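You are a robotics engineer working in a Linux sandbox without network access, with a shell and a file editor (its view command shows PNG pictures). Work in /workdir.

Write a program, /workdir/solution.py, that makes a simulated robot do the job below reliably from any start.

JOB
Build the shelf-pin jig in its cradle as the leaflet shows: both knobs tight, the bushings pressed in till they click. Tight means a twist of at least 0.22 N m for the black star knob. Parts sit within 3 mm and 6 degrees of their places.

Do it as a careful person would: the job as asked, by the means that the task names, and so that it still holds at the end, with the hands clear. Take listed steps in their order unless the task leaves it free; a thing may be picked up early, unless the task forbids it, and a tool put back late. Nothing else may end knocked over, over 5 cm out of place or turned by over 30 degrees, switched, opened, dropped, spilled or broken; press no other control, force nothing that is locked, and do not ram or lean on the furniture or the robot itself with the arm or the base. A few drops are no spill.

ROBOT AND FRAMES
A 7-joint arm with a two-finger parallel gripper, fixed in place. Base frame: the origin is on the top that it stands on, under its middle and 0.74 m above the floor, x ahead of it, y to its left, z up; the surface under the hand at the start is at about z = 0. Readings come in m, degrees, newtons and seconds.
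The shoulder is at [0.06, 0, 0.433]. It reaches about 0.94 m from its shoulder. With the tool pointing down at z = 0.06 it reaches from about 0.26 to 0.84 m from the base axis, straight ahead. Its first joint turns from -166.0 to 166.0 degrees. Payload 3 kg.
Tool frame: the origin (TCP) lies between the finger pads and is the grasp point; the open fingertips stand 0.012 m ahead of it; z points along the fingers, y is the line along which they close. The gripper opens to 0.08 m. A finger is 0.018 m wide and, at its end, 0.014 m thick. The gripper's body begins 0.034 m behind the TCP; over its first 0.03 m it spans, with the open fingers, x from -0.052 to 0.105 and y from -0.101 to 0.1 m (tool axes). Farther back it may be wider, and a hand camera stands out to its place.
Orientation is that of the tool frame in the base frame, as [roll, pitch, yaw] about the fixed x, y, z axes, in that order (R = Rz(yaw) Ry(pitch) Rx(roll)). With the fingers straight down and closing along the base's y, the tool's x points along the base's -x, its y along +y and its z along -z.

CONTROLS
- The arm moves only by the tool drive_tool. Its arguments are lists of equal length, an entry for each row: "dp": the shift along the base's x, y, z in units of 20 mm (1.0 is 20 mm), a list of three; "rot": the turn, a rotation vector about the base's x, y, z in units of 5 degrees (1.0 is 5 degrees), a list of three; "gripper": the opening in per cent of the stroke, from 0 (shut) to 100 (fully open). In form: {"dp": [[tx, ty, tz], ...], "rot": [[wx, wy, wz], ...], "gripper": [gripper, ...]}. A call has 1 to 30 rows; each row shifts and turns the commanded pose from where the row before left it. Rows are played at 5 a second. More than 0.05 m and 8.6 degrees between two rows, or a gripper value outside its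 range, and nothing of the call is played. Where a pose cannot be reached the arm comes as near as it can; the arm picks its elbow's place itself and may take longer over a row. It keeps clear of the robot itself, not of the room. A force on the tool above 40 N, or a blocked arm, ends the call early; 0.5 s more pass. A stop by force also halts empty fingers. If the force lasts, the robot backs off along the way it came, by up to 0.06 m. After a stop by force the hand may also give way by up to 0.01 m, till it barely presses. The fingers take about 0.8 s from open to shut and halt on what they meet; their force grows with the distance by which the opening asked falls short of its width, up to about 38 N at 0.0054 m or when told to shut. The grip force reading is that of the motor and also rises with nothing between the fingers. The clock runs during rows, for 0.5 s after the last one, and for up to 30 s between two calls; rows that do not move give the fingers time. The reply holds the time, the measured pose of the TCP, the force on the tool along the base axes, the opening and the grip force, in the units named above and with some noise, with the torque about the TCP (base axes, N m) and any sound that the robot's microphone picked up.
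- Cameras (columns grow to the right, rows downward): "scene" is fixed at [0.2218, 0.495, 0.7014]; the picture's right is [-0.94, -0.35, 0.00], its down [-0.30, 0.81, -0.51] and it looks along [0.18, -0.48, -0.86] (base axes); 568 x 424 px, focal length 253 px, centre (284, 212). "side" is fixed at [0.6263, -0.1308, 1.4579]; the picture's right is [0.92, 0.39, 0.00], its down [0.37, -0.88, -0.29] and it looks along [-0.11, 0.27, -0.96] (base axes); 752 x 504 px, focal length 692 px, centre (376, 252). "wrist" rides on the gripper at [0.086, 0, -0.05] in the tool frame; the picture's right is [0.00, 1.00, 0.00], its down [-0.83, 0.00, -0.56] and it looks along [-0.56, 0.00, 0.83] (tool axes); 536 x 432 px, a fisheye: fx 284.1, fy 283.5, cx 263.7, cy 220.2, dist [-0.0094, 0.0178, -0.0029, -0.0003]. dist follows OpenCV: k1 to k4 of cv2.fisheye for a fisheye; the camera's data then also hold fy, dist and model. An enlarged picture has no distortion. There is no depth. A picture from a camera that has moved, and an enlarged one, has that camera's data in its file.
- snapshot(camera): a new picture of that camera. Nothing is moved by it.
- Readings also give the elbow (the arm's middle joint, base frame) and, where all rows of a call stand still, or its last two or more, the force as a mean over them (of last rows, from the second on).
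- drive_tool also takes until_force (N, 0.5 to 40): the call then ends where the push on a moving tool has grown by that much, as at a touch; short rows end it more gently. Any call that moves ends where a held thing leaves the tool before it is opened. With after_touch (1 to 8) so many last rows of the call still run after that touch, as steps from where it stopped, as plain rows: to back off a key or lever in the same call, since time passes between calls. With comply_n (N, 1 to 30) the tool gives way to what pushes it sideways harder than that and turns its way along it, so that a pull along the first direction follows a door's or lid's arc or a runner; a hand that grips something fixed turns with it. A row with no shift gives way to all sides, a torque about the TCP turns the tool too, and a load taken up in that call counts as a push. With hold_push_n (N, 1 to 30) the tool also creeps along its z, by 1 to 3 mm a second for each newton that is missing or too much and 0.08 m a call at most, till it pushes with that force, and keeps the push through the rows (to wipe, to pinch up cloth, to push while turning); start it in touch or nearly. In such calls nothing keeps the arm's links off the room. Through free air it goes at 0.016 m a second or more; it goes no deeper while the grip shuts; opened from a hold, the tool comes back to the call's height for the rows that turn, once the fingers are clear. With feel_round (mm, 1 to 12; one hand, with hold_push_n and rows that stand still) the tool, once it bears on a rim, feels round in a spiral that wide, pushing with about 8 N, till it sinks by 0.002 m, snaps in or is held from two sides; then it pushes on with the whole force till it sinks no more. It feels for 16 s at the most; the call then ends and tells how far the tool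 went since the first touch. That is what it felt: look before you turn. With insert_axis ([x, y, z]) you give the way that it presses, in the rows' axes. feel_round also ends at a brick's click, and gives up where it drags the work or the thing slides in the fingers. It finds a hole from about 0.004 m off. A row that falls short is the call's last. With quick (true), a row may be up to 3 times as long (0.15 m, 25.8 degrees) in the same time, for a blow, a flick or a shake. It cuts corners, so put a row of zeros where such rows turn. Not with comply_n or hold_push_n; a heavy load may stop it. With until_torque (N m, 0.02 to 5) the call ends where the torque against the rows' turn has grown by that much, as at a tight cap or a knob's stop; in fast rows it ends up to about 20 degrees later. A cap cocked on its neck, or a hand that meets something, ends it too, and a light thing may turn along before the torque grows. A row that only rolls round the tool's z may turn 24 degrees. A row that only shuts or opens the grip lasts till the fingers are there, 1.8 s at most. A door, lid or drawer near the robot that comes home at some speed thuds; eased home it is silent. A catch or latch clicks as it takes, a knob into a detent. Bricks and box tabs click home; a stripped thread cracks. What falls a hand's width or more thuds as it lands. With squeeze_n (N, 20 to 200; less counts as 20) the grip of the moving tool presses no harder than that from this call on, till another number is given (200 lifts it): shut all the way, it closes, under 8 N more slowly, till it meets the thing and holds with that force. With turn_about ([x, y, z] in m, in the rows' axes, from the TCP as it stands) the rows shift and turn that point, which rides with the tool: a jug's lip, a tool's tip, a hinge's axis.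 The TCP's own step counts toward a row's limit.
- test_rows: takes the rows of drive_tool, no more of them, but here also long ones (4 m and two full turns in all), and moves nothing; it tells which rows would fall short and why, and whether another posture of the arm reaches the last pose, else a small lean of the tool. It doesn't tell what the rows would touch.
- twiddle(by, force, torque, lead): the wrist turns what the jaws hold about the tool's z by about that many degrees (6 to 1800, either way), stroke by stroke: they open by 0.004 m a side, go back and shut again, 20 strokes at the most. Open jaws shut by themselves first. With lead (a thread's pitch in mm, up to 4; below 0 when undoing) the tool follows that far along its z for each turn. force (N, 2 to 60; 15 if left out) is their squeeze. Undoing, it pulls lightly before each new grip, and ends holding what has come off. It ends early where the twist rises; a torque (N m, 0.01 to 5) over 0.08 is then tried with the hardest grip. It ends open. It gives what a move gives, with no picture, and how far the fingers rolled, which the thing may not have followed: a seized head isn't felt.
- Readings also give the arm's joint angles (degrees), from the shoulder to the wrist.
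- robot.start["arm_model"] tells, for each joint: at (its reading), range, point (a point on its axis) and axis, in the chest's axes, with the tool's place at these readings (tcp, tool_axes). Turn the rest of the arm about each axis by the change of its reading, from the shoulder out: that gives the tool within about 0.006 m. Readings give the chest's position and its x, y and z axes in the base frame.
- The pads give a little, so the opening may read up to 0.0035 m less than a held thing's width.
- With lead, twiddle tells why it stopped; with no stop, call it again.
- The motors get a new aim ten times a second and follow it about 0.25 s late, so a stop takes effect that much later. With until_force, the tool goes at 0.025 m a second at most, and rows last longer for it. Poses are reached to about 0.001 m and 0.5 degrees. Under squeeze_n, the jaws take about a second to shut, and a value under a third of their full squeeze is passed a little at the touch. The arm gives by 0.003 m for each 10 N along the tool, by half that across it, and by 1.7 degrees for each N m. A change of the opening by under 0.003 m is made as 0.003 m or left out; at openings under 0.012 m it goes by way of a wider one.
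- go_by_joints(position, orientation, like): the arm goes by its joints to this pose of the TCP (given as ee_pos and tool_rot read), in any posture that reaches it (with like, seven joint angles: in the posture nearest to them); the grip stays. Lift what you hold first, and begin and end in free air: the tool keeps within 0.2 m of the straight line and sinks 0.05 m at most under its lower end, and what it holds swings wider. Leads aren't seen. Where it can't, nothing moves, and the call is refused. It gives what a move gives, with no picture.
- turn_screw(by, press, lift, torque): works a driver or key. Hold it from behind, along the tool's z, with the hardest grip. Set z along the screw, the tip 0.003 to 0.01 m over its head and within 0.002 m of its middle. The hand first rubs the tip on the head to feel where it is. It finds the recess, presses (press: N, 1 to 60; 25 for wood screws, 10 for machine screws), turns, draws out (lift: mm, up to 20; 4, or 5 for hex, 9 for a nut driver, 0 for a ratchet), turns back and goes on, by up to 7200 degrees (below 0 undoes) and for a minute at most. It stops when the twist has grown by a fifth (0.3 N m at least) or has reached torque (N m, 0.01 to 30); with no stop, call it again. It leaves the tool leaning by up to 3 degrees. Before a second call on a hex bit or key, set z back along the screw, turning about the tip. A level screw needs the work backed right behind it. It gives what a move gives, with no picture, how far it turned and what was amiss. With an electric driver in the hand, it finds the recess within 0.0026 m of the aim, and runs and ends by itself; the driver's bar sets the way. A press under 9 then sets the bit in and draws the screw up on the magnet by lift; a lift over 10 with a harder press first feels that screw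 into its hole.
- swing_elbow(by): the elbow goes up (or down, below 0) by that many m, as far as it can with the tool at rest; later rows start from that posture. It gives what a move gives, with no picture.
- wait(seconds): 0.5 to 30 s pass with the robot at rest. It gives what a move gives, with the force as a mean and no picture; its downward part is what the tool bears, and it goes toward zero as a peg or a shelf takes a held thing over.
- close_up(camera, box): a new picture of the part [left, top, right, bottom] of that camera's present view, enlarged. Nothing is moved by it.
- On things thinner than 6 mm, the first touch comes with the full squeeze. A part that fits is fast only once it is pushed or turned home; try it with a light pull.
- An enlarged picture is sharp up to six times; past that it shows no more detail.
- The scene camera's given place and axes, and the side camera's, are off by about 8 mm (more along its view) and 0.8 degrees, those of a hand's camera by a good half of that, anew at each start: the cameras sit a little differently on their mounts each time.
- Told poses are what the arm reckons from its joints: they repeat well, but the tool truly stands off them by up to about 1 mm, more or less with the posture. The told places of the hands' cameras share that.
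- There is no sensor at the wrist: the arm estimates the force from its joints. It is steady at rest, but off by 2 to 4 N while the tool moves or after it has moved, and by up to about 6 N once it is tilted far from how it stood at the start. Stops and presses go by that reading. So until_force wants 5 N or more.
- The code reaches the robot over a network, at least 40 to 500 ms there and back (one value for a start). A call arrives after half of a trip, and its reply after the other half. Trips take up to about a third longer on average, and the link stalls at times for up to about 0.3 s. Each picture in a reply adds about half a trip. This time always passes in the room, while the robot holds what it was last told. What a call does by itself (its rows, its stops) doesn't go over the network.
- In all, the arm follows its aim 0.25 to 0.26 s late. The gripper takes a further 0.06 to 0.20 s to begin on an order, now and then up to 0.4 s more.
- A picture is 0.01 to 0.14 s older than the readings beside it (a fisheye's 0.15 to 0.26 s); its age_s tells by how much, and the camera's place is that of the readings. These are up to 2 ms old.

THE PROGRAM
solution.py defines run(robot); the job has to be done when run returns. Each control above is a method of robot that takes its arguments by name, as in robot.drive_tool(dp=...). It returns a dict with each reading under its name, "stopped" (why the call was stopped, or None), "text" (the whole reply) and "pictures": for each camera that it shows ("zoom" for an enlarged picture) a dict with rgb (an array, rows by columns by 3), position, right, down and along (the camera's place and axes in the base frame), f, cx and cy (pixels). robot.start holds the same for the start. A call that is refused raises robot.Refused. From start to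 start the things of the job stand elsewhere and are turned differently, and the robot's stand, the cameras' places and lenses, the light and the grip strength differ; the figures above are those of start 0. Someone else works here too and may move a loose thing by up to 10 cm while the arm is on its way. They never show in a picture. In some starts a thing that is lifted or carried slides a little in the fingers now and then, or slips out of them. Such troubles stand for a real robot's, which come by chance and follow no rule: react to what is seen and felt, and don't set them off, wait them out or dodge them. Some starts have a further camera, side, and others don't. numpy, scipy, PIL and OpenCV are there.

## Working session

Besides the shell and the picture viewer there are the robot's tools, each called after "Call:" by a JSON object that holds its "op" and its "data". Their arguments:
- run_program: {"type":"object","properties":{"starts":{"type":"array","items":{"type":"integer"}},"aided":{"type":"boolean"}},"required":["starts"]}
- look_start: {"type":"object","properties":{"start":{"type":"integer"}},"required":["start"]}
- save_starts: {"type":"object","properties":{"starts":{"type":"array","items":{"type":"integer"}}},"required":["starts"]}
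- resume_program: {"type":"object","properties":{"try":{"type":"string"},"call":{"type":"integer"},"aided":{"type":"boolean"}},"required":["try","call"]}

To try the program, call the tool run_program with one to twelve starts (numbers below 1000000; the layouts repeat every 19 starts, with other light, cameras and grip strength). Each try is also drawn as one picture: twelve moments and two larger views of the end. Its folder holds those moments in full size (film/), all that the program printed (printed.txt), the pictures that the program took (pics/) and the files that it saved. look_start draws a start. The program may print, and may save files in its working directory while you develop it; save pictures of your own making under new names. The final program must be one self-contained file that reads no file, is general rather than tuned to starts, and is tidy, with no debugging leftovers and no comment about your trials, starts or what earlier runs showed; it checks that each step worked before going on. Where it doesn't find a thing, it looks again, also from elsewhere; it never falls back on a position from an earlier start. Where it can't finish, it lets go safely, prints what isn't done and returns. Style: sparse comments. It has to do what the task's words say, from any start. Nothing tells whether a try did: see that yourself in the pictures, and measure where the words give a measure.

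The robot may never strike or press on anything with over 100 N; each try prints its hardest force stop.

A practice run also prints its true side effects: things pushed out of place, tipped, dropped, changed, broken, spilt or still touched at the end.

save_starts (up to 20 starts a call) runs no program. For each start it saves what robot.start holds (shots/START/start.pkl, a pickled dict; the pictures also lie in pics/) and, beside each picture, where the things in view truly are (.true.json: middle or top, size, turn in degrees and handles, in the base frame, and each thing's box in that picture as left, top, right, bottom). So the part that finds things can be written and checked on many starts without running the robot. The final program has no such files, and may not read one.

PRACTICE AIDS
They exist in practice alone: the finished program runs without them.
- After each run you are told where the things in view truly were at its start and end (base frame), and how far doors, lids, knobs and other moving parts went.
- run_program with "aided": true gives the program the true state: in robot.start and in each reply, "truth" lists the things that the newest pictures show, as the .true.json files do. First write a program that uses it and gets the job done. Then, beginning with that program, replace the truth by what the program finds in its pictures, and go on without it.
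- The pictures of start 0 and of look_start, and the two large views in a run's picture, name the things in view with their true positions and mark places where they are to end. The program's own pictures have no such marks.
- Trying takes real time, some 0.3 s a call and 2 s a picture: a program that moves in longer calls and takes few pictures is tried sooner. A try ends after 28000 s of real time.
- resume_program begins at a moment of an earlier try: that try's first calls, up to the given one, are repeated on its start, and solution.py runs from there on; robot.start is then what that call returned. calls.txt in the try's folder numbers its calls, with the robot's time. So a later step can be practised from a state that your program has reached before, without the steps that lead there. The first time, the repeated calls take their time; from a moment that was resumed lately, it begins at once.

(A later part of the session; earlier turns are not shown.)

```bash
cd /workdir; wc -l src/*.py; cat src/a_geometry.py src/b_arm_model.py src/c_vision.py
```

```text
  134 src/a_geometry.py
   85 src/b_arm_model.py
  291 src/c_vision.py
  221 src/d_shapes.py
  185 src/e_scene.py
  124 src/e_z_parts.py
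  197 src/f_arm.py
  207 src/g_survey.py
  212 src/h_handling.py
  231 src/i_job.py
 1887 total
"""Builds the shelf-pin jig: fence, guide plate, washers, knobs, bushings, index pin."""
import functools
import heapq
import itertools
from collections import namedtuple

import cv2
import numpy as np
from scipy import ndimage
from scipy.spatial.transform import Rotation

MM = 0.001
UP = np.array([0.0, 0.0, 1.0])
DOWN = np.diag([-1.0, 1.0, -1.0])


class Trouble(Exception):
    """A step did not work out."""


# ---------------------------------------------------------------- geometry

def norm(v):
    return np.linalg.norm(v, axis=-1)


def unit(v):
    v = np.asarray(v, float)
    return v / (norm(v)[..., None] + 1e-12)


def about(axis, degrees):
    a = np.radians(degrees)
    m = np.zeros(np.shape(a) + (3, 3))
    i, j = (axis + 1) % 3, (axis + 2) % 3
    m[..., axis, axis] = 1
    m[..., i, i] = m[..., j, j] = np.cos(a)
    m[..., j, i], m[..., i, j] = np.sin(a), -np.sin(a)
    return m


def turn(vector):
    return cv2.Rodrigues(np.asarray(vector, float))[0]


def turn_of(matrix):
    return Rotation.from_matrix(matrix).as_rotvec()


def angle(a, b):
    return np.degrees(np.arctan2(norm(np.cross(a, b)), np.sum(np.multiply(a, b), -1)))


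def swing(a, b):
    """The shortest turn from direction a to direction b."""
    axis = np.cross(a, b)
    if norm(axis) < 1e-9:
        axis = np.cross(a, [1.0, 0.1, 0.0])
    return turn(unit(axis) * np.radians(angle(a, b)))


def bearing(v):
    return np.degrees(np.arctan2(v[1], v[0]))


def heading(degrees):
    return about(2, degrees)[..., 0]


def tool_axes(yaw, pitch=0.0, lean=0.0):
    """Fingers down; the camera looks toward yaw, and pitch lifts the camera's side."""
    return about(2, yaw) @ DOWN @ about(1, pitch) @ about(0, lean)


class Pose(namedtuple("Pose", "R p")):
    def __matmul__(self, other):
        return Pose(self.R @ other.R, self.R @ other.p + self.p)

    def __call__(self, points):
        return np.asarray(points) @ self.R.T + self.p

    def local(self, points):
        return (np.asarray(points) - self.p) @ self.R

    def inverse(self):
        return Pose(self.R.T, -self.p @ self.R)

    def moved(self, shift):
        return Pose(self.R, self.p + shift)

    def lifted(self, height):
        return self.moved(UP * height)

    @property
    def yaw(self):
        return bearing(self.R[:, 0])

    @property
    def axis(self):
        return self.R[:, 2]

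    @property
    def tilt(self):
        return angle(self.axis, UP)


def level(x, y, z, yaw=0.0):
    return Pose(about(2, yaw), np.array([x, y, z], float))


def between(a, b, share):
    return Pose(turn(turn_of(b.R @ a.R.T) * share) @ a.R, a.p + (b.p - a.p) * share)


def cheapest(options, surcharge):
    """Yields the options (cost, item) by cost plus surcharge, which is None for what won't do."""
    heap = [(cost, k, False, item) for k, (cost, item) in enumerate(options)]
    heapq.heapify(heap)
    while heap:
        cost, k, judged, item = heapq.heappop(heap)
        if judged:
            yield item
        elif (extra := surcharge(item)) is not None:
            heapq.heappush(heap, (cost + extra, k, True, item))


def in_box(points, box, margin=0.0):
    low, high = box
    return np.all((points > low - margin) & (points < high + margin), axis=-1)


def box_mm(x0, x1, y0, y1, z0, z1):
    return np.sort([[x0, y0, z0], [x1, y1, z1]], axis=0) * MM

# ---------------------------------------------------------------- the arm's build

SHOULDER = np.array([0.06, 0.0, 0.433])
UPPER_ARM, FOREARM, CRANK, WRIST_CRANK, HAND_LENGTH = 0.316, 0.384, 0.0825, 0.088, 0.207
JOINT_LOW = np.array([-164.0, -99, -164, 6, -164, -33, -209])
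JOINT_HIGH = np.array([164.0, 99, 164, 174, 164, 179, 119])
STROKE = 80 * MM
STAND = box_mm(-197, 152, -127, 222, 70, 101)


def forward(joints):
    """The tool's pose, and balls (x, y, z, radius) round the elbow, forearm and wrist."""
    upper = about(2, joints[0]) @ about(1, joints[1]) @ about(2, joints[2])
    elbow = Pose(upper @ about(1, joints[3]), SHOULDER + upper @ [CRANK, 0, UPPER_ARM])
    wrist = Pose(elbow.R @ about(2, joints[4]), elbow([-CRANK, 0, FOREARM]))
    head = wrist.R @ about(1, joints[5])
    tool = Pose(head @ about(2, joints[6]), wrist.p + head @ [-WRIST_CRANK, 0, HAND_LENGTH])
    centres = np.r_[elbow([[0, 0.05, 0], [0, -0.05, 0], [-CRANK, 0, 0.08]]),
                    wrist([[0, 0, -0.22], [0, 0.04, -0.15], [0, 0.07, -0.08], [0, 0.07, 0], [0, 0.01, 0]])]
    return tool, np.c_[centres, np.full(len(centres), 0.07)]


def postures(tool, step=3.0):
    """Every set of joint angles that reaches the pose, over a sweep of the last joint."""
    q7 = np.arange(JOINT_LOW[6] + 1, JOINT_HIGH[6], step)
    head = tool.R @ about(2, -q7)
    span = SHOULDER - (tool.p - tool.axis * HAND_LENGTH + head[:, :, 0] * WRIST_CRANK)
    a, b = np.hypot(UPPER_ARM, CRANK), np.hypot(FOREARM, CRANK)
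    cos4 = (norm(span) ** 2 - a * a - b * b) / (2 * a * b)
    q4 = np.degrees(np.arccos(np.clip(cos4, -1, 1)) + np.arctan(CRANK / UPPER_ARM) + np.arctan(CRANK / FOREARM))
    from_forearm = about(1, -q4) @ [-CRANK, 0, -UPPER_ARM] - [-CRANK, 0, FOREARM]
    from_head = np.einsum("nij,ni->nj", head, span)
    sin5 = -from_head[:, 1] / from_forearm[:, 0]
    ok = (abs(cos4) < 1) & (abs(sin5) < 1)
    q4, q7, head, u, v, sin5 = (x[ok] for x in (q4, q7, head, from_forearm, from_head, sin5))
    found = []
    for q5 in np.degrees([np.arcsin(sin5), np.pi - np.arcsin(sin5)]):
        q6 = np.degrees(np.arctan2(u[:, 0] * np.cos(np.radians(q5)), u[:, 2]) - np.arctan2(v[:, 0], v[:, 2]))
        m = head @ about(1, -q6) @ about(2, -q5) @ about(1, -q4)
        for s in (1, -1):
            first = np.degrees([np.arctan2(s * m[:, 1, 2], s * m[:, 0, 2]), s * np.arccos(np.clip(m[:, 2, 2], -1, 1)),
                                np.arctan2(s * m[:, 2, 1], -s * m[:, 2, 0])])
            found.append(np.stack([*first, q4, q5, q6, q7], 1))
    middle = (JOINT_LOW + JOINT_HIGH) / 2
    joints = (np.concatenate(found) - middle + 180) % 360 - 180 + middle
    return joints[joint_room(joints).min(1) > 3]


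def joint_room(joints):
    return np.minimum(joints - JOINT_LOW, JOINT_HIGH - joints)


def strain(joints):
    """How awkward postures are: near a limit, stretched out, or twisted."""
    limits = (np.maximum(0, 20 - joint_room(joints)) ** 2).sum(-1) / 60
    stretched = np.maximum(0, 50 - joints[..., 3]) ** 2 / 100
    return limits + stretched + (joints[..., 2] / 60) ** 2 + (joints[..., 4] / 90) ** 2


def skin(box, spacing, radius=0.0):
    """Balls that cover a box's faces."""
    axes = [np.linspace(a, b, int(np.ceil((b - a) / (spacing * MM))) + 1) for a, b in box.T]
    points = np.array(list(itertools.product(*axes)))
    points = points[~in_box(points, box, -1e-6)]
    return np.c_[points, np.full(len(points), radius * MM)]


def placed(balls, pose):
    return np.c_[pose(balls[:, :3]), balls[:, 3]]


FINGER = np.r_[skin(box_mm(-9, 9, 0, 14, -8, 12), 5), skin(box_mm(-10, 10, 4, 21, -14, -14), 7),
               skin(box_mm(-11, 11, 0, 27, -30, -21), 11)]
PALM = np.r_[
    skin(box_mm(-19, 19, -101, 101, -100, -35), 13, 4),
    skin(box_mm(-52, -25, -16, 16, -78, -44), 11, 2),
    placed(skin(box_mm(-12, 12, -13, 13, -24, 0), 12, 3), Pose(about(1, -34), np.array([0.086, 0, -0.05]))),
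    np.array([[0, 0, -130, 52], [0, 0, -180, 58], [0, 0, -230, 60], [0, -60, -130, 36], [0, 80, -105, 22]]) * MM]


def hand(*openings):
    fingers = [(FINGER + [0, opening / 2, 0, 0]) * [1, side, 1, 1] for opening in openings for side in (1, -1)]
    return np.concatenate([*fingers, PALM])



# ---------------------------------------------------------------- pictures

TABLE_RGB = np.array([122.0, 90.0, 68.0])
# Colour directions in which the inside of an edge exceeds its outside.
ANY = np.zeros(3)
BRIGHT = unit([1, 1, 1])
DARK = -BRIGHT
BLUISH = unit([-1, -0.1, 1])
REDDISH = unit([1, -0.8, -0.4])
BRASSY = unit([1, 0.6, -0.6])
SOOTY = unit([-1, -0.5, 0.2])


class Eye:
    """What is known of the hand camera: its mount, its error, its colour cast."""

    def __init__(self, picture, tool):
        self.lens = picture
        self.mounts = []
        self.error = np.zeros(6)
        self.gain = np.ones(3)
        self.note(picture, tool)

    def note(self, picture, tool):
        axes = np.stack([picture["right"], picture["down"], picture["along"]], 1)
        told = Pose(Rotation.from_matrix(axes).as_matrix(), np.array(picture["position"], float))
        mount = tool.inverse() @ told
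        self.mounts.append(np.r_[mount.p, turn_of(mount.R)])
        mean = np.median(self.mounts, 0) if len(self.mounts) < 4 else np.mean(self.mounts[1:], 0)
        self.told_mount = Pose(turn(mean[3:]), mean[:3])
        return told

    @property
    def offset(self):
        return Pose(turn(self.error[3:]), self.error[:3])

    @property
    def mount(self):
        return self.told_mount @ self.offset


class View:
    def __init__(self, picture, eye, told, opening):
        self.eye, self.told, self.opening = eye, told, opening
        self.rgb = picture["rgb"]
        self.height, self.width = self.rgb.shape[:2]
        self.f = np.array([picture["f"], picture.get("fy", picture["f"])])
        self.centre = np.array([picture["cx"], picture["cy"]]) - 0.5
        self.dist = picture["dist"] if picture.get("model") == "fisheye" else None

    @property
    def camera(self):
        return self.told @ self.eye.offset

    @property
    def tool(self):
        return self.told @ self.eye.told_mount.inverse()

    @functools.lru_cache(maxsize=40)
    def blurred(self, blur):
        return cv2.GaussianBlur(self.rgb.astype(np.float32), (0, 0), blur)

    def _spread(self, t):
        return np.polyval([*self.dist[::-1], 1], t * t)

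    def pixels(self, local):
        xy, z = local[..., :2], local[..., 2:]
        if self.dist is None:
            return self.centre + self.f * xy / np.maximum(z, 1e-4)
        r = norm(xy)[..., None] + 1e-12
        t = np.minimum(np.arctan2(r, z), 1.4)
        return self.centre + self.f * xy / r * t * self._spread(t)

    def project(self, points):
        return self.pixels(self.camera.local(points))

    def rays(self, pixels):
        xy = (np.asarray(pixels, float) - self.centre) / self.f
        r = norm(xy)[..., None] + 1e-12
        t = np.arctan(r)
        if self.dist is not None:
            for _ in range(5):
                t = r / self._spread(t)
        return np.concatenate([xy / r * np.sin(t), np.cos(t)], -1) @ self.camera.R.T

    def on_plane(self, pixels, z):
        rays, origin = self.rays(pixels), self.camera.p
        return origin + rays * ((z - origin[2]) / np.minimum(rays[..., 2], -1e-3))[..., None]

    def shows(self, points, margin=1.0 * MM):
        """Which points lie in the picture, not behind the hand or the robot's stand."""
        uv = self.project(points)
        ok = np.all((uv > 3) & (uv < [self.width - 4, self.height - 4]), -1)
        if self.dist is not None:
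            ok &= norm((uv - self.centre) / self.f) < 1.04
        origin = self.eye.mount.p
        ray = self.tool.local(points) - origin
        for x in (10.5 * MM, 0.0, -10.5 * MM):
            share = (x - origin[0]) / np.minimum(ray[..., 0], -1e-6)
            y = abs(origin[1] + share * ray[..., 1]) - self.opening / 2
            z = origin[2] + share * ray[..., 2]
            outer = np.interp(z, [-25 * MM, -4 * MM], [29 * MM, 15.5 * MM])
            finger = (y > -margin) & (y < outer + margin) & (z < 12.5 * MM + margin)
            ok &= ~((share < 1) & (finger | (z < -26 * MM)))
        origin = self.camera.p
        for z in STAND[0][2], STAND[1][2]:
            share = (z - origin[2]) / np.minimum(points[..., 2] - origin[2], -1e-6)
            ok &= ~((share < 1) & in_box(origin + (points - origin) * share[..., None], STAND, 5 * MM))
        return ok

    def sample(self, pixels, blur=0.6):
        image = self.blurred(0.6 * 1.5 ** round(np.log(blur / 0.6) / np.log(1.5)))
        return self.eye.gain * cv2.remap(image, pixels.astype(np.float32), None, cv2.INTER_LINEAR,
                                         borderMode=cv2.BORDER_REPLICATE)


def ramp(value, low, high):
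    return np.clip((value - low) / (high - low), 0, 1)


def colours(rgb):
    """How much each pixel looks like each material, from 0 to 1."""
    r, g, b = np.moveaxis(np.log((rgb + 8) / (TABLE_RGB + 8)), -1, 0)
    light, warmth, yellow = (r + g) / 2, r - b, 2 * g - r - b
    wood = ramp(yellow + 0.15 * np.maximum(light, 0), 0.07, 0.16)
    blue, red = ramp(warmth, -0.68, -0.85), ramp(r - g, 0.2, 0.4)
    grey = ramp(warmth, -0.15, -0.35) * (1 - blue) * (1 - red)
    black = ramp(light, -0.6, -0.9) * (1 - blue) * (1 - red)
    return {"wood": wood * (1 - blue) * ramp(warmth, -0.35, -0.25), "blue": blue, "red": red, "grey": grey,
            "black": black, "white": grey * ramp(light, 0.1, 0.35),
            "table": 1 - np.maximum.reduce([wood, blue, red, black, ramp(warmth, -0.1, -0.22)])}


FAINT = 0.04
Edges = namedtuple("Edges", "point along out tint")
Fit = namedtuple("Fit", "pose score")


def join(parts):
    return Edges(*(np.concatenate(column) for column in zip(*parts)))


def select(edges, keep):
    return Edges(*(column[keep] for column in edges))


def edge_set(point, along, out, tint):
    return Edges(*(np.broadcast_to(a, point.shape) for a in (point, along, out, tint)))


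def circle(radius, z, tint, x=0.0, y=0.0, count=32):
    out = heading(np.arange(count) * 360 / count)
    return edge_set((out * radius + [x, y, z]) * MM, np.cross(UP, out), out, tint)


def segment(a, b, out, tint, spacing=4.0):
    a, b = np.array(a, float), np.array(b, float)
    count = max(3, int(norm(b - a) / spacing))
    share = (np.arange(count)[:, None] + 0.5) / count
    return edge_set((a + (b - a) * share) * MM, unit(b - a), unit(out), tint)


def outline(corners, z, tint, spacing=4.0):
    """The edges of a level polygon whose corners run anticlockwise."""
    corners = np.c_[corners, np.full(len(corners), z)]
    return join(segment(a, b, np.cross(b - a, UP), tint, spacing)
                for a, b in zip(corners, np.roll(corners, -1, 0)))


def rectangle(x0, x1, y0, y1, z, tint, spacing=4.0):
    return outline([(x0, y0), (x1, y0), (x1, y1), (x0, y1)], z, tint, spacing)


def flanks(radius, z0, z1, tint, camera, x=0.0, y=0.0, spacing=1.0):
    """The two sides of an upright cylinder as seen from the camera."""
    toward = camera / MM - [x, y, 0]
    spread = np.degrees(np.arccos(min(0.99, radius / (norm(toward[:2]) + 1e-9))))
    outs = heading(bearing(toward) + np.array([spread, -spread]))
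    return join(segment(out * radius + [x, y, z0], out * radius + [x, y, z1], out, tint, spacing)
                for out in outs)


def edge_response(view, uv, normal, tint, step, half):
    """Edge strength along each normal, at 2 * half + 1 places."""
    offsets = np.arange(-half - 1, half + 2) * step
    line = uv[:, None] + offsets[:, None] * normal[:, None]
    apart = max(2.0, 1.5 * step)
    side = normal[:, None, ::-1] * [1, -1] * apart
    colour = view.sample(np.concatenate([line - side, line, line + side], 1), max(0.6, 0.7 * step))
    lines = colour.reshape(len(uv), 3, -1, 3)
    colour, askew = lines.mean(1), norm(lines[:, 0, 1:-1] - lines[:, 2, 1:-1]) * step / apart
    fall = colour[:, :-2] - colour[:, 2:]
    directed = np.einsum("nmc,nc->nm", fall, tint)
    strength = np.where(tint.any(1)[:, None], directed, norm(fall))
    strength = np.maximum(strength - 1.5 * askew, 0)
    return strength / (colour.mean((1, 2))[:, None] + 40) / min(1.0, step)


def search_edges(view, shape, pose, reach, behind=(), half=12):
    """The shape's visible edges, their response profiles and how they move with the pose."""
    camera = view.camera
    edges = shape.visible(pose.local(camera.p))
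    edges = select(edges, view.shows(pose(edges.point)))
    for thing in behind:
        edges = select(edges, ~thing.shape.hides(thing.pose.local(pose(edges.point)), thing.pose.local(camera.p)))
    if len(edges.point) < 8:
        return None
    relative = camera.inverse() @ pose
    local = relative(edges.point)
    uv = view.pixels(local)
    slope = np.stack([view.pixels(local + e * 1e-5) - uv for e in np.eye(3)], -1) / 1e-5
    tangent = np.einsum("nij,nj->ni", slope, edges.along @ relative.R.T)
    normal = unit(tangent[:, ::-1] * [1, -1])
    gradient = np.einsum("ni,nij->nj", normal, slope)
    sign = np.where(np.sum(gradient * (edges.out @ relative.R.T), 1) < 0, -1, 1)[:, None]
    normal, gradient = normal * sign, gradient * sign
    scale = np.median(norm(gradient))
    step = max(0.5, reach * scale / half)
    world = gradient @ camera.R.T
    jacobian = np.c_[world, np.cross(edges.point @ pose.R.T, world), -gradient, np.cross(gradient, local)]
    return edge_response(view, uv, normal, edges.tint, step, half), jacobian / step, step / view.f[0]


def nearest_peaks(response, expected, width):
    """Each profile's best peak near the expected place, and its weight."""
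    half = response.shape[1] // 2
    before, here, after = response[:, :-2], response[:, 1:-1], response[:, 2:]
    place = np.arange(1 - half, half) + 0.5 * (before - after) / np.minimum(before - 2 * here + after, -1e-9)
    peak = (here >= before) & (here > after) & (here > FAINT / 6)
    worth = np.where(peak, here / (here + FAINT) / (1 + ((place - expected[:, None]) / width) ** 2), 0)
    rows, best = np.arange(len(response)), worth.argmax(1)
    return np.where(peak[rows, best], place[rows, best], 0), worth[rows, best]


def best_shift(found, slack, reach):
    """The rigid shift, within reach, that brings the most edges onto responses."""
    axes = [np.linspace(-reach, reach, 13) if s > reach / 8 else [0.0] for s in slack[:3]]
    if len(found) == 1 and all(len(a) > 1 for a in axes):
        axes[2] = [0.0]
    shifts = np.array(list(itertools.product(*axes)))
    total = -0.02 * norm(shifts) / reach
    for response, jacobian, _ in found:
        half = response.shape[1] // 2
        wide = ndimage.maximum_filter1d(response, 3, axis=1)
        wide = np.pad(wide / (wide + FAINT), ((0, 0), (1, 1)))
        index = np.clip(np.rint(jacobian[:, :3] @ shifts.T).astype(int) + half + 1, 0, 2 * half + 2)
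        total = total + np.take_along_axis(wide, index, 1).mean(0) / len(found)
    return shifts[total.argmax()]


def fit(shape, pose, views, reaches, slack, eye_slack=None, view_slack=0.1 * MM, behind=()):
    """Moves the pose till the shape's edges lie on those in the views.

    slack is the leeway along and about the base axes (mm, degrees). With eye_slack the
    camera's error is found too. Edges that the things in behind hide are left out."""
    as_si = np.repeat([MM, np.radians(1)], 3)
    leeway = np.r_[np.multiply(slack, as_si), np.multiply(eye_slack or 0, as_si), np.full(3 * len(views), view_slack)]
    total, score = np.zeros(len(leeway)), 0.0
    for stage, reach in enumerate(reaches):
        found = {}
        for k, view in enumerate(views):
            result = search_edges(view, shape, pose.moved(total[12 + 3 * k:15 + 3 * k]), reach * MM, behind)
            if result:
                found[k] = result
        if not found:
            return Fit(pose, 0.0)
        response = np.concatenate([r for r, _, _ in found.values()])
        steps = np.concatenate([np.full(len(r), s) for r, _, s in found.values()])
        jacobian = np.zeros((len(response), len(leeway)))
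        row = 0
        for k, (r, j, _) in found.items():
            jacobian[row:row + len(r), :12] = j
            jacobian[row:row + len(r), 12 + 3 * k:15 + 3 * k] = j[:, :3]
            row += len(r)
        change = np.zeros(len(leeway))
        if stage == 0 and eye_slack is None:
            change[:3] = best_shift(list(found.values()), leeway, reach * MM * 0.8)
        scaled = jacobian * leeway
        for width in (5, 4, 3, 3, 2, 2):
            place, worth = nearest_peaks(response, jacobian @ change, width)
            weight = worth ** 2 / (0.5 + (0.002 / steps) ** 2)
            normal = scaled.T @ (scaled * weight[:, None]) + np.eye(len(leeway))
            change = leeway * np.linalg.solve(normal, scaled.T @ (weight * place) - total / np.maximum(leeway, 1e-12))
        total += change
        pose = Pose(turn(change[3:6]) @ pose.R, pose.p + change[:3])
        if eye_slack is not None:
            views[0].eye.error = views[0].eye.error + change[6:12]
        score = nearest_peaks(response, jacobian @ change, np.maximum(2, 0.002 / steps)[:, None])[1].mean()
    return Fit(pose, score)
```

```bash
cd /workdir; cat src/d_shapes.py src/e_scene.py
```

```text
# ---------------------------------------------------------------- the things' shapes (mm)

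class Shape:
    """The solid as boxes and upright cylinders (x, y, radius, z0, z1), and the edges to look for.

    marks are its pieces that could be taken for a small part. A loose part is held at
    grip_height, which then lies grip_depth ahead of the TCP."""
    name = ""
    boxes = ()
    cylinders = ()
    fixed_edges = None
    marks = None

    def __init__(self):
        self.rounds = np.reshape(self.cylinders, (-1, 5)) * MM
        hulls = [*self.boxes, *([[x - r, y - r, z0], [x + r, y + r, z1]] for x, y, r, z0, z1 in self.rounds)]
        self.bounds = np.array([np.min(hulls, (0, 1)), np.max(hulls, (0, 1))])
        rims = [circle(r, z, ANY, x, y, 16).point for x, y, r, *ends in self.cylinders for z in ends]
        self.points = np.concatenate([skin(box, 12)[:, :3] for box in self.boxes] + rims)
        self.marks = [self.points] if self.marks is None else self.marks
        self.balls = np.c_[self.points, np.zeros(len(self.points))]

    def edges(self, camera):
        return self.fixed_edges

    def distance(self, points):
        beyond = [np.maximum(low - points, points - high) for low, high in self.boxes]
        x, y, z = np.moveaxis(points, -1, 0)
        beyond += [np.stack([np.hypot(x - cx, y - cy) - r, np.maximum(z0 - z, z - z1)], -1)
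                   for cx, cy, r, z0, z1 in self.rounds]
        return np.min([norm(np.maximum(b, 0)) + np.minimum(b.max(-1), 0) for b in beyond], 0)

    def contains(self, points, margin=0.0):
        inside = np.zeros(points.shape[:-1], bool)
        for box in self.boxes:
            inside |= in_box(points, box, margin)
        x, y, z = np.moveaxis(points, -1, 0)
        for cx, cy, radius, z0, z1 in self.rounds:
            inside |= (np.hypot(x - cx, y - cy) < radius + margin) & (z > z0 - margin) & (z < z1 + margin)
        return inside

    def hides(self, points, camera):
        steps = SIGHT_STEPS.reshape((-1,) + (1,) * points.ndim)
        return self.contains(points + steps * unit(camera - points), -0.3 * MM).any(0)

    def visible(self, camera):
        edges = self.edges(camera)
        return select(edges, ~self.hides(edges.point, camera))


SIGHT_STEPS = np.geomspace(0.8, 45, 14) * MM


class Cradle(Shape):
    name = "cradle"
    boxes = [box_mm(-170, 170, -50, 50, 0, 12)] + [
        box_mm(s * x0, s * x1, *rest) for s in (-1, 1) for x0, x1, *rest in
        [(102.2, 132.2, -34.7, -8.7, 12, 38), (110, 158.3, -4.2, 7.3, 12, 23.3),
         (110, 158.3, 30.4, 41.9, 12, 23.3), (140.5, 158.3, -4.2, 41.9, 12, 23.3)]]
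    screws = [circle(3.7, 12.2, BLUISH, x, -36, 20) for x in (-155, 0, 155)]
    marks = [screw.point for screw in screws]
    fixed_edges = join(
        [rectangle(-170, 170, -50, 50, 12, BRIGHT)]
        + screws
        + [rectangle(x - 15, x + 15, -34.7, -8.7, 37.8, BRIGHT) for x in (-117.2, 117.2)])


class Board(Shape):
    marks = ()

    def __init__(self, name, x, y, z):
        self.name, self.boxes = name, [box_mm(-x / 2, x / 2, -y / 2, y / 2, 0, z)]
        self.fixed_edges = rectangle(-x / 2, x / 2, -y / 2, y / 2, z, BRIGHT, 6)
        super().__init__()


class Rest(Shape):
    name, marks = "plate rest", ()
    boxes = [box_mm(-78, 78, -7, 7, 0, 12), box_mm(-78, -62, -40, 40, 0, 12), box_mm(62, 78, -40, 40, 0, 12)]
    half = np.array([(62, -7), (62, -40), (78, -40), (78, 40), (62, 40), (62, 7)])
    fixed_edges = outline(np.r_[half, -half], 12, BRIGHT)


class Leaflet(Shape):
    """An easel; its origin is the middle of its front foot."""
    name, marks = "leaflet", ()
    boxes = [box_mm(-210, 210, 0, 193, 0, 265)]
    slope = np.array([0, 152, 263])
    face = unit(np.cross([1, 0, 0], slope))
    fixed_edges = join([segment([-210, 0, 0], [210, 0, 0], -slope, BRIGHT, 8),
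                        segment([-210, 0, 0], slope + [-210, 0, 0], [-1, 0, 0], BRIGHT, 8),
                        segment([210, 0, 0], slope + [210, 0, 0], [1, 0, 0], BRIGHT, 8)])

    def distance(self, points):
        return np.maximum(super().distance(points), points @ self.face) - 4 * MM

    def contains(self, points, margin=0.0):
        return super().contains(points, margin) & (points @ self.face < margin)

    def hides(self, points, camera):
        return np.zeros(points.shape[:-1], bool)

    def covers(self, points, camera):
        """Whether the sight lines to the points pass through the easel."""
        share = (camera @ self.face) / ((camera - points) @ self.face + 1e-12)
        crossing = camera + (points - camera) * share[..., None]
        return (share > 0) & (share < 1) & in_box(crossing, self.bounds, 0.012) | in_box(points, self.bounds, 0.008)


class Fence(Shape):
    name = "fence"
    width, grip_height, grip_depth = 22 * MM, 5 * MM, 1.5 * MM
    studs = (-118, 118)
    boxes = [box_mm(-140, 140, -11, 11, -13, 13)]
    cylinders = [(x, 0, 4, 13, 39) for x in studs]
    marks = [np.r_[circle(5, 13, ANY, x).point, circle(5, 40, ANY, x).point] for x in studs]
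    fixed_edges = join([rectangle(-140, 140, -11, 11, 12.5, BRIGHT)]
                       + [circle(2.85, 40, ANY, x, 0, 16) for x in studs])

    def edges(self, camera):
        return join([self.fixed_edges] + [flanks(4, 14, 38, BLUISH, camera, x, spacing=2) for x in self.studs])


class Plate(Shape):
    name = "guide plate"
    width, grip_height, grip_depth = 58 * MM, 0.0, 7 * MM
    stud_holes = [(-118, 18), (118, 18)]
    bushing_holes = [(x, -17) for x in (-80, -48, -16, 16, 48)]
    pin_hole = (80, -17)
    boxes = [box_mm(-140, 140, -29, 29, -6, 6)]
    rim = rectangle(-140, 140, -29, 29, 0, BLUISH, 8)
    fixed_edges = join([circle(10.4, 6.1, REDDISH, *pin_hole, 24), circle(4.45, 6.1, -REDDISH, *pin_hole, 12)]
                       + [circle(6.2, 5.8, DARK, *hole, 20) for hole in bushing_holes]
                       + [circle(4.5, 5.2, DARK, *hole, 16) for hole in stud_holes])

    def edges(self, camera):
        facing = np.sign(np.sum(self.rim.out * (camera - self.rim.point), 1))
        return join([self.fixed_edges, self.rim._replace(point=self.rim.point - np.outer(facing, UP) * 5.8 * MM)])


class Turned(Shape):
    """A round part: rims as (radius, z, tint) and sides as (radius, z0, z1, tint)."""
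    rims = sides = ()
    spins = (0,)

    def __init__(self):
        self.cylinders = self.cylinders or [(0, 0, radius, z0, z1) for radius, z0, z1, _ in self.sides]
        self.fixed_edges = join(circle(*rim) for rim in self.rims)
        super().__init__()

    def edges(self, camera):
        return join([self.fixed_edges] + [flanks(*side, camera, spacing=1.5) for side in self.sides])


class Washer(Turned):
    name = "washer"
    rims = [(11, 2.5, ANY), (11, -2.5, ANY), (5.05, 3, ANY)]
    sides = [(11, -3, 3, BLUISH)]
    width, grip_height, grip_depth = 22 * MM, 0.0, 7.5 * MM


class Bushing(Turned):
    name = "bushing"
    rims = [(9, 11, ANY), (9.85, 10.15, ANY), (4.45, 11, ANY), (3.2, 9.4, DARK), (9.8, 0.4, ANY), (5.95, -9.3, ANY),
            (4.42, -11, ANY), (3.2, -11, ANY)]
    sides = [(9.9, 0.5, 10, ANY), (6, -9.3, 0, ANY)]
    width, grip_height, grip_depth = 20 * MM, 5.5 * MM, 8 * MM
    cylinders = [(0, 0, 10, 0, 10), (0, 0, 9, 9, 11), (0, 0, 6, -9.5, 1), (0, 0, 4.6, -11, -9)]

    def contains(self, points, margin=0.0):
        countersink = norm(points[..., :2]) < points[..., 2] - 6.5 * MM
        return super().contains(points, margin) & ~countersink


class Pin(Turned):
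    name = "index pin"
    width, grip_height, grip_depth = 16 * MM, 6 * MM, 2.5 * MM
    rims = [(7.92, 16.7, REDDISH), (7.95, -5, REDDISH)]
    sides = [(8, 13, 17.5, REDDISH), (6.7, -1, 13, REDDISH), (8, -6, -1, REDDISH), (3.1, -18, -6, ANY)]


class Knob(Turned):
    name = "knob"
    width, grip_height, grip_depth = 35 * MM, 5 * MM, 5.5 * MM
    rims = [(5.85, 11.6, BRASSY), (4.55, 11.6, -BRASSY), (5.9, -11, BRASSY), (4.55, -11, -BRASSY), (8.8, -10.8, SOOTY)]
    sides = [(17.8, -1, 11, SOOTY), (9, -11, -1, SOOTY)]
    spins = range(0, 72, 12)

    @staticmethod
    def lobe(degrees):
        return 15.2 + 2.7 * np.cos(np.radians(5 * degrees))

    def __init__(self):
        super().__init__()
        degrees = np.arange(360.0)
        self.rim = heading(degrees) * self.lobe(degrees)[:, None]
        along = unit(np.roll(self.rim, -1, 0) - np.roll(self.rim, 1, 0))
        self.out = np.cross(along, UP)
        self.fixed_edges = join([self.fixed_edges] + [
            select(edge_set((self.rim - 0.3 * self.out + z * UP) * MM, along, self.out, tint), slice(0, None, 6))
            for z, tint in ((10.7, ANY), (-0.7, ANY))])

    def edges(self, camera):
        facing = np.sum(self.out * (camera / MM - self.rim), 1) > 0
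        turns = np.flatnonzero(facing != np.roll(facing, 1))
        return join([self.fixed_edges, flanks(*self.sides[1], camera, spacing=1.5)]
                    + [segment(self.rim[k], self.rim[k] + 10 * UP, self.out[k], SOOTY, 2) for k in turns
                       if self.lobe(k) > 15])

    def contains(self, points, margin=0.0):
        x, y, z = np.moveaxis(points, -1, 0) / MM
        margin = margin / MM
        radius = np.where(z > -1 - margin, self.lobe(bearing((x, y))), 9)
        return (np.hypot(x, y) < radius + margin) & (abs(z) < 11 + margin)


CRADLE, REST, LEAFLET, FENCE, PLATE = Cradle(), Rest(), Leaflet(), Fence(), Plate()
BUSHING_HOLDER, KNOB_HOLDER = Board("bushing holder", 180, 130, 18), Board("knob holder", 260, 80, 18)
WASHER, BUSHING, PIN, KNOB = Washer(), Bushing(), Pin(), Knob()


# ---------------------------------------------------------------- what stands where

class Stand(Shape):
    """The robot's own stand, camera pole and lowest links."""
    name = "stand"
    boxes = [STAND]
    cylinders = [(0, 0, 125, 0, 25), (0, 0, 105, 0, 70), (-160, 180, 40, 100, 900), (-10, 0, 100, 100, 230),
                 (60, 0, 80, 100, 330), (60, 0, 125, 330, 500)]
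    marks = [np.r_[circle(128, 0, ANY).point, circle(128, 25, ANY).point]]


class Walls(Shape):
    """Whatever may stand behind the table, at its ends, or well in front of it."""
    name, marks = "walls", ()

    def __init__(self, top):
        self.top = top[:, :2]
        self.bounds = np.array([[-9.0] * 3, [9.0] * 3])

    def distance(self, points):
        return np.minimum(points[..., :2] - self.top[0] + [0, 0.3], self.top[1] - points[..., :2]).min(-1)

    def contains(self, points, margin=0.0):
        return self.distance(points) < margin


class Thing:
    """guesses lists what a thing that was only glimpsed looked like each time."""

    def __init__(self, shape, pose, guesses=()):
        self.shape, self.pose, self.guesses = shape, pose, guesses
        self.fitted = False

    @property
    def balls(self):
        return placed(self.shape.balls, self.pose)

    def chance(self, shape):
        """How likely it is to be such a part."""
        if self.guesses and {shape, self.shape} <= {WASHER, BUSHING, KNOB}:
            return (self.guesses.count(shape) + 0.1) / (len(self.guesses) + 2)
        return float(self.shape is shape)


class Scene:
    def __init__(self):
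        self.stand, self.walls = Thing(Stand(), level(0, 0, 0)), None
        self.things = [self.stand]

    def add(self, shape, pose, guesses=()):
        self.things.append(Thing(shape, pose, guesses))
        return self.things[-1]

    def forget(self, thing):
        self.things = [other for other in self.things if other is not thing]

    def all(self, shape):
        return [thing for thing in self.things if thing.shape is shape]

    def strays(self):
        """The small parts that are not built in yet."""
        return [thing for thing in self.things if isinstance(thing.shape, Turned) and not thing.fitted]

    def on_table(self, points, margin=0.0):
        return in_box(self.walls.pose.local(points)[..., :2], self.walls.shape.top, -margin)

    def clearance(self, balls, ignore=(), most=40 * MM):
        """The least gap between the balls and the things."""
        gap = most
        for thing in self.things:
            if thing not in ignore:
                local = thing.pose.local(balls[:, :3])
                near = in_box(local, thing.shape.bounds, balls[:, 3:] + max(gap, 0))
                if near.any():
                    gap = min(gap, np.min(thing.shape.distance(local[near]) - balls[near, 3]))
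        return gap

    def room(self, balls, ignore=(), most=40 * MM):
        """The least gap to the things or the table."""
        return min(self.clearance(balls, ignore, most), np.min(balls[:, 2] - balls[:, 3]))

    def hides(self, camera, points, ignore=()):
        """Which points have a thing between them and the camera."""
        hidden = np.zeros(len(points), bool)
        sight = points + np.geomspace(0.01, 1, 40)[:, None, None] * (camera - points)
        for thing in self.things:
            if thing not in ignore:
                hidden |= thing.shape.contains(thing.pose.local(sight)).any(0)
        return hidden

    def shows(self, view, points):
        shown = view.shows(points, 3 * MM)
        for leaflet in self.all(LEAFLET):
            shown &= ~LEAFLET.covers(leaflet.pose.local(points), leaflet.pose.local(view.camera.p))
        return shown


class Chart:
    """The table from above, put together from views."""
    CELL = 4 * MM

    def __init__(self, scene, views, centre, z, half=0.66):
        steps = np.arange(-half, half, self.CELL)
        self.scene, self.views = scene, views
        self.points = np.stack(np.broadcast_arrays(centre[0] + steps, centre[1] + steps[:, None], z), -1)
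        sums, weights = {}, 1e-3
        for view in views:
            weight = scene.shows(view, self.points) * (0.6 / norm(self.points - view.camera.p)) ** 6
            weights = weights + weight
            for name, layer in colours(view.sample(view.project(self.points), 0.9)).items():
                sums[name] = sums.get(name, 0.3e-3) + weight * layer
        self.layers = {name: np.float32(total / weights) for name, total in sums.items()}

    def blank(self, thing):
        """Makes the thing's place count neither for nor against what may lie under it."""
        covered = in_box(thing.pose.local(self.points)[..., :2], thing.shape.bounds[:, :2], 2 * MM)
        self.layers["wood"][covered] = 0.75 if thing.shape is PLATE else 0.3
        self.layers["table"][covered] = 0.9

    def matches(self, terms, turn_range, count):
        """The level poses at which each term's boxes best cover its material."""
        reach = max(norm(abs(box[:, :2]).max(0)) for _, boxes, _ in terms for box in boxes)
        steps = np.arange(-int(reach / self.CELL), int(reach / self.CELL) + 1) * self.CELL
        grid = np.stack(np.broadcast_arrays(steps, steps[:, None]), -1)
        yaws = np.arange(0, turn_range, 3)
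        scores = np.ones((len(yaws), *self.points.shape[:2]), np.float32)
        for score, yaw in zip(scores, yaws):
            local = grid @ about(2, yaw)[:2, :2]
            for material, boxes, power in terms:
                kernel = np.float32(np.any([in_box(local, box[:, :2]) for box in boxes], 0))
                score *= cv2.filter2D(self.layers[material], -1, kernel / kernel.sum()) ** power
        best = scores.max(0)
        for _ in range(count):
            row, column = np.unravel_index(best.argmax(), best.shape)
            yield level(*self.points[row, column, :2], 0, yaws[scores[:, row, column].argmax()])
            best[norm(self.points - self.points[row, column]) < 25 * MM] = 0

    def table(self, cradle):
        """The table top's frame, turned like the cradle, and its bounds in that frame."""
        top = np.uint8(self.layers["table"] + self.layers["wood"] > 0.8)
        top = cv2.morphologyEx(cv2.medianBlur(top, 9), cv2.MORPH_OPEN, disc(12))
        labels = top * ndimage.label(cv2.dilate(top, disc(11)))[0]
        own = np.bincount(labels[norm(self.points - cradle.p) < 0.2], minlength=2)[1:].argmax() + 1
        points = self.points[(labels == own) | (norm(self.points) < 0.1)]
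        frames = [level(0, 0, 0, cradle.yaw + yaw) for yaw in range(-20, 21)]
        spans = [np.percentile(frame.local(points[::3]), [0.1, 99.9], axis=0) for frame in frames]
        return min(zip(frames, spans), key=lambda pair: np.prod(np.ptp(pair[1], axis=0)[:2]))

    def find(self, shape):
        slack = [25, 25, 0, 0, 0, 5]
        if shape is LEAFLET:
            terms = [("white", [box_mm(-205, 205, 4, 30, 0, 0)], 1), ("table", [box_mm(-205, 205, -25, -5, 0, 0)], 1),
                     *(("table", [box_mm(s * 222, s * 250, -5, 15, 0, 0)], 1) for s in (-1, 1))]
            poses = self.matches(terms, 360, 3)
        else:
            (x0, y0, _), (x1, y1, _) = shape.bounds / MM + [[-4], [4]]
            terms = [("blue" if shape is PLATE else "wood", shape.boxes, 3),
                     ("table", [box_mm(x, x + 12 * np.sign(x), y0, y1, 0, 0) for x in (x0, x1)], 1),
                     ("table", [box_mm(x0, x1, y, y + 12 * np.sign(y), 0, 0) for y in (y0, y1)], 1)]
            poses = [pose @ level(0, 0, -shape.bounds[0, 2], yaw) for pose in self.matches(terms, 180, 5)
                     for yaw in ((0, 180) if shape in (CRADLE, PLATE) else (0,))]
        if shape in (FENCE, PLATE):
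            poses, slack = [pose.lifted(rise) for pose in poses for rise in (0, 12 * MM)], [25, 25, 6, 3, 3, 5]
        return best_of(fit(shape, pose, nearest(self.views, pose.p), [14, 6, 3], slack, view_slack=2 * MM,
                           behind=self.scene.all(PLATE) * (shape is REST)) for pose in poses)


def disc(radius):
    return cv2.getStructuringElement(cv2.MORPH_ELLIPSE, (2 * radius + 1,) * 2)


def best_of(fits):
    return max(fits, key=lambda found: found.score)


def nearest(views, point, count=4):
    return sorted(views, key=lambda view: norm(view.camera.p - point) + 0.3 * ~view.shows(point))[:count]


def table_gain(views):
    pixels = np.concatenate([view.rgb[5:view.height // 2:4, 80:-80:4].reshape(-1, 3) for view in views]) + 1.0
    warm = pixels[:, 0] > 1.3 * pixels[:, 2]
    return TABLE_RGB / np.median(pixels[warm] if warm.mean() > 0.1 else pixels, 0)
```

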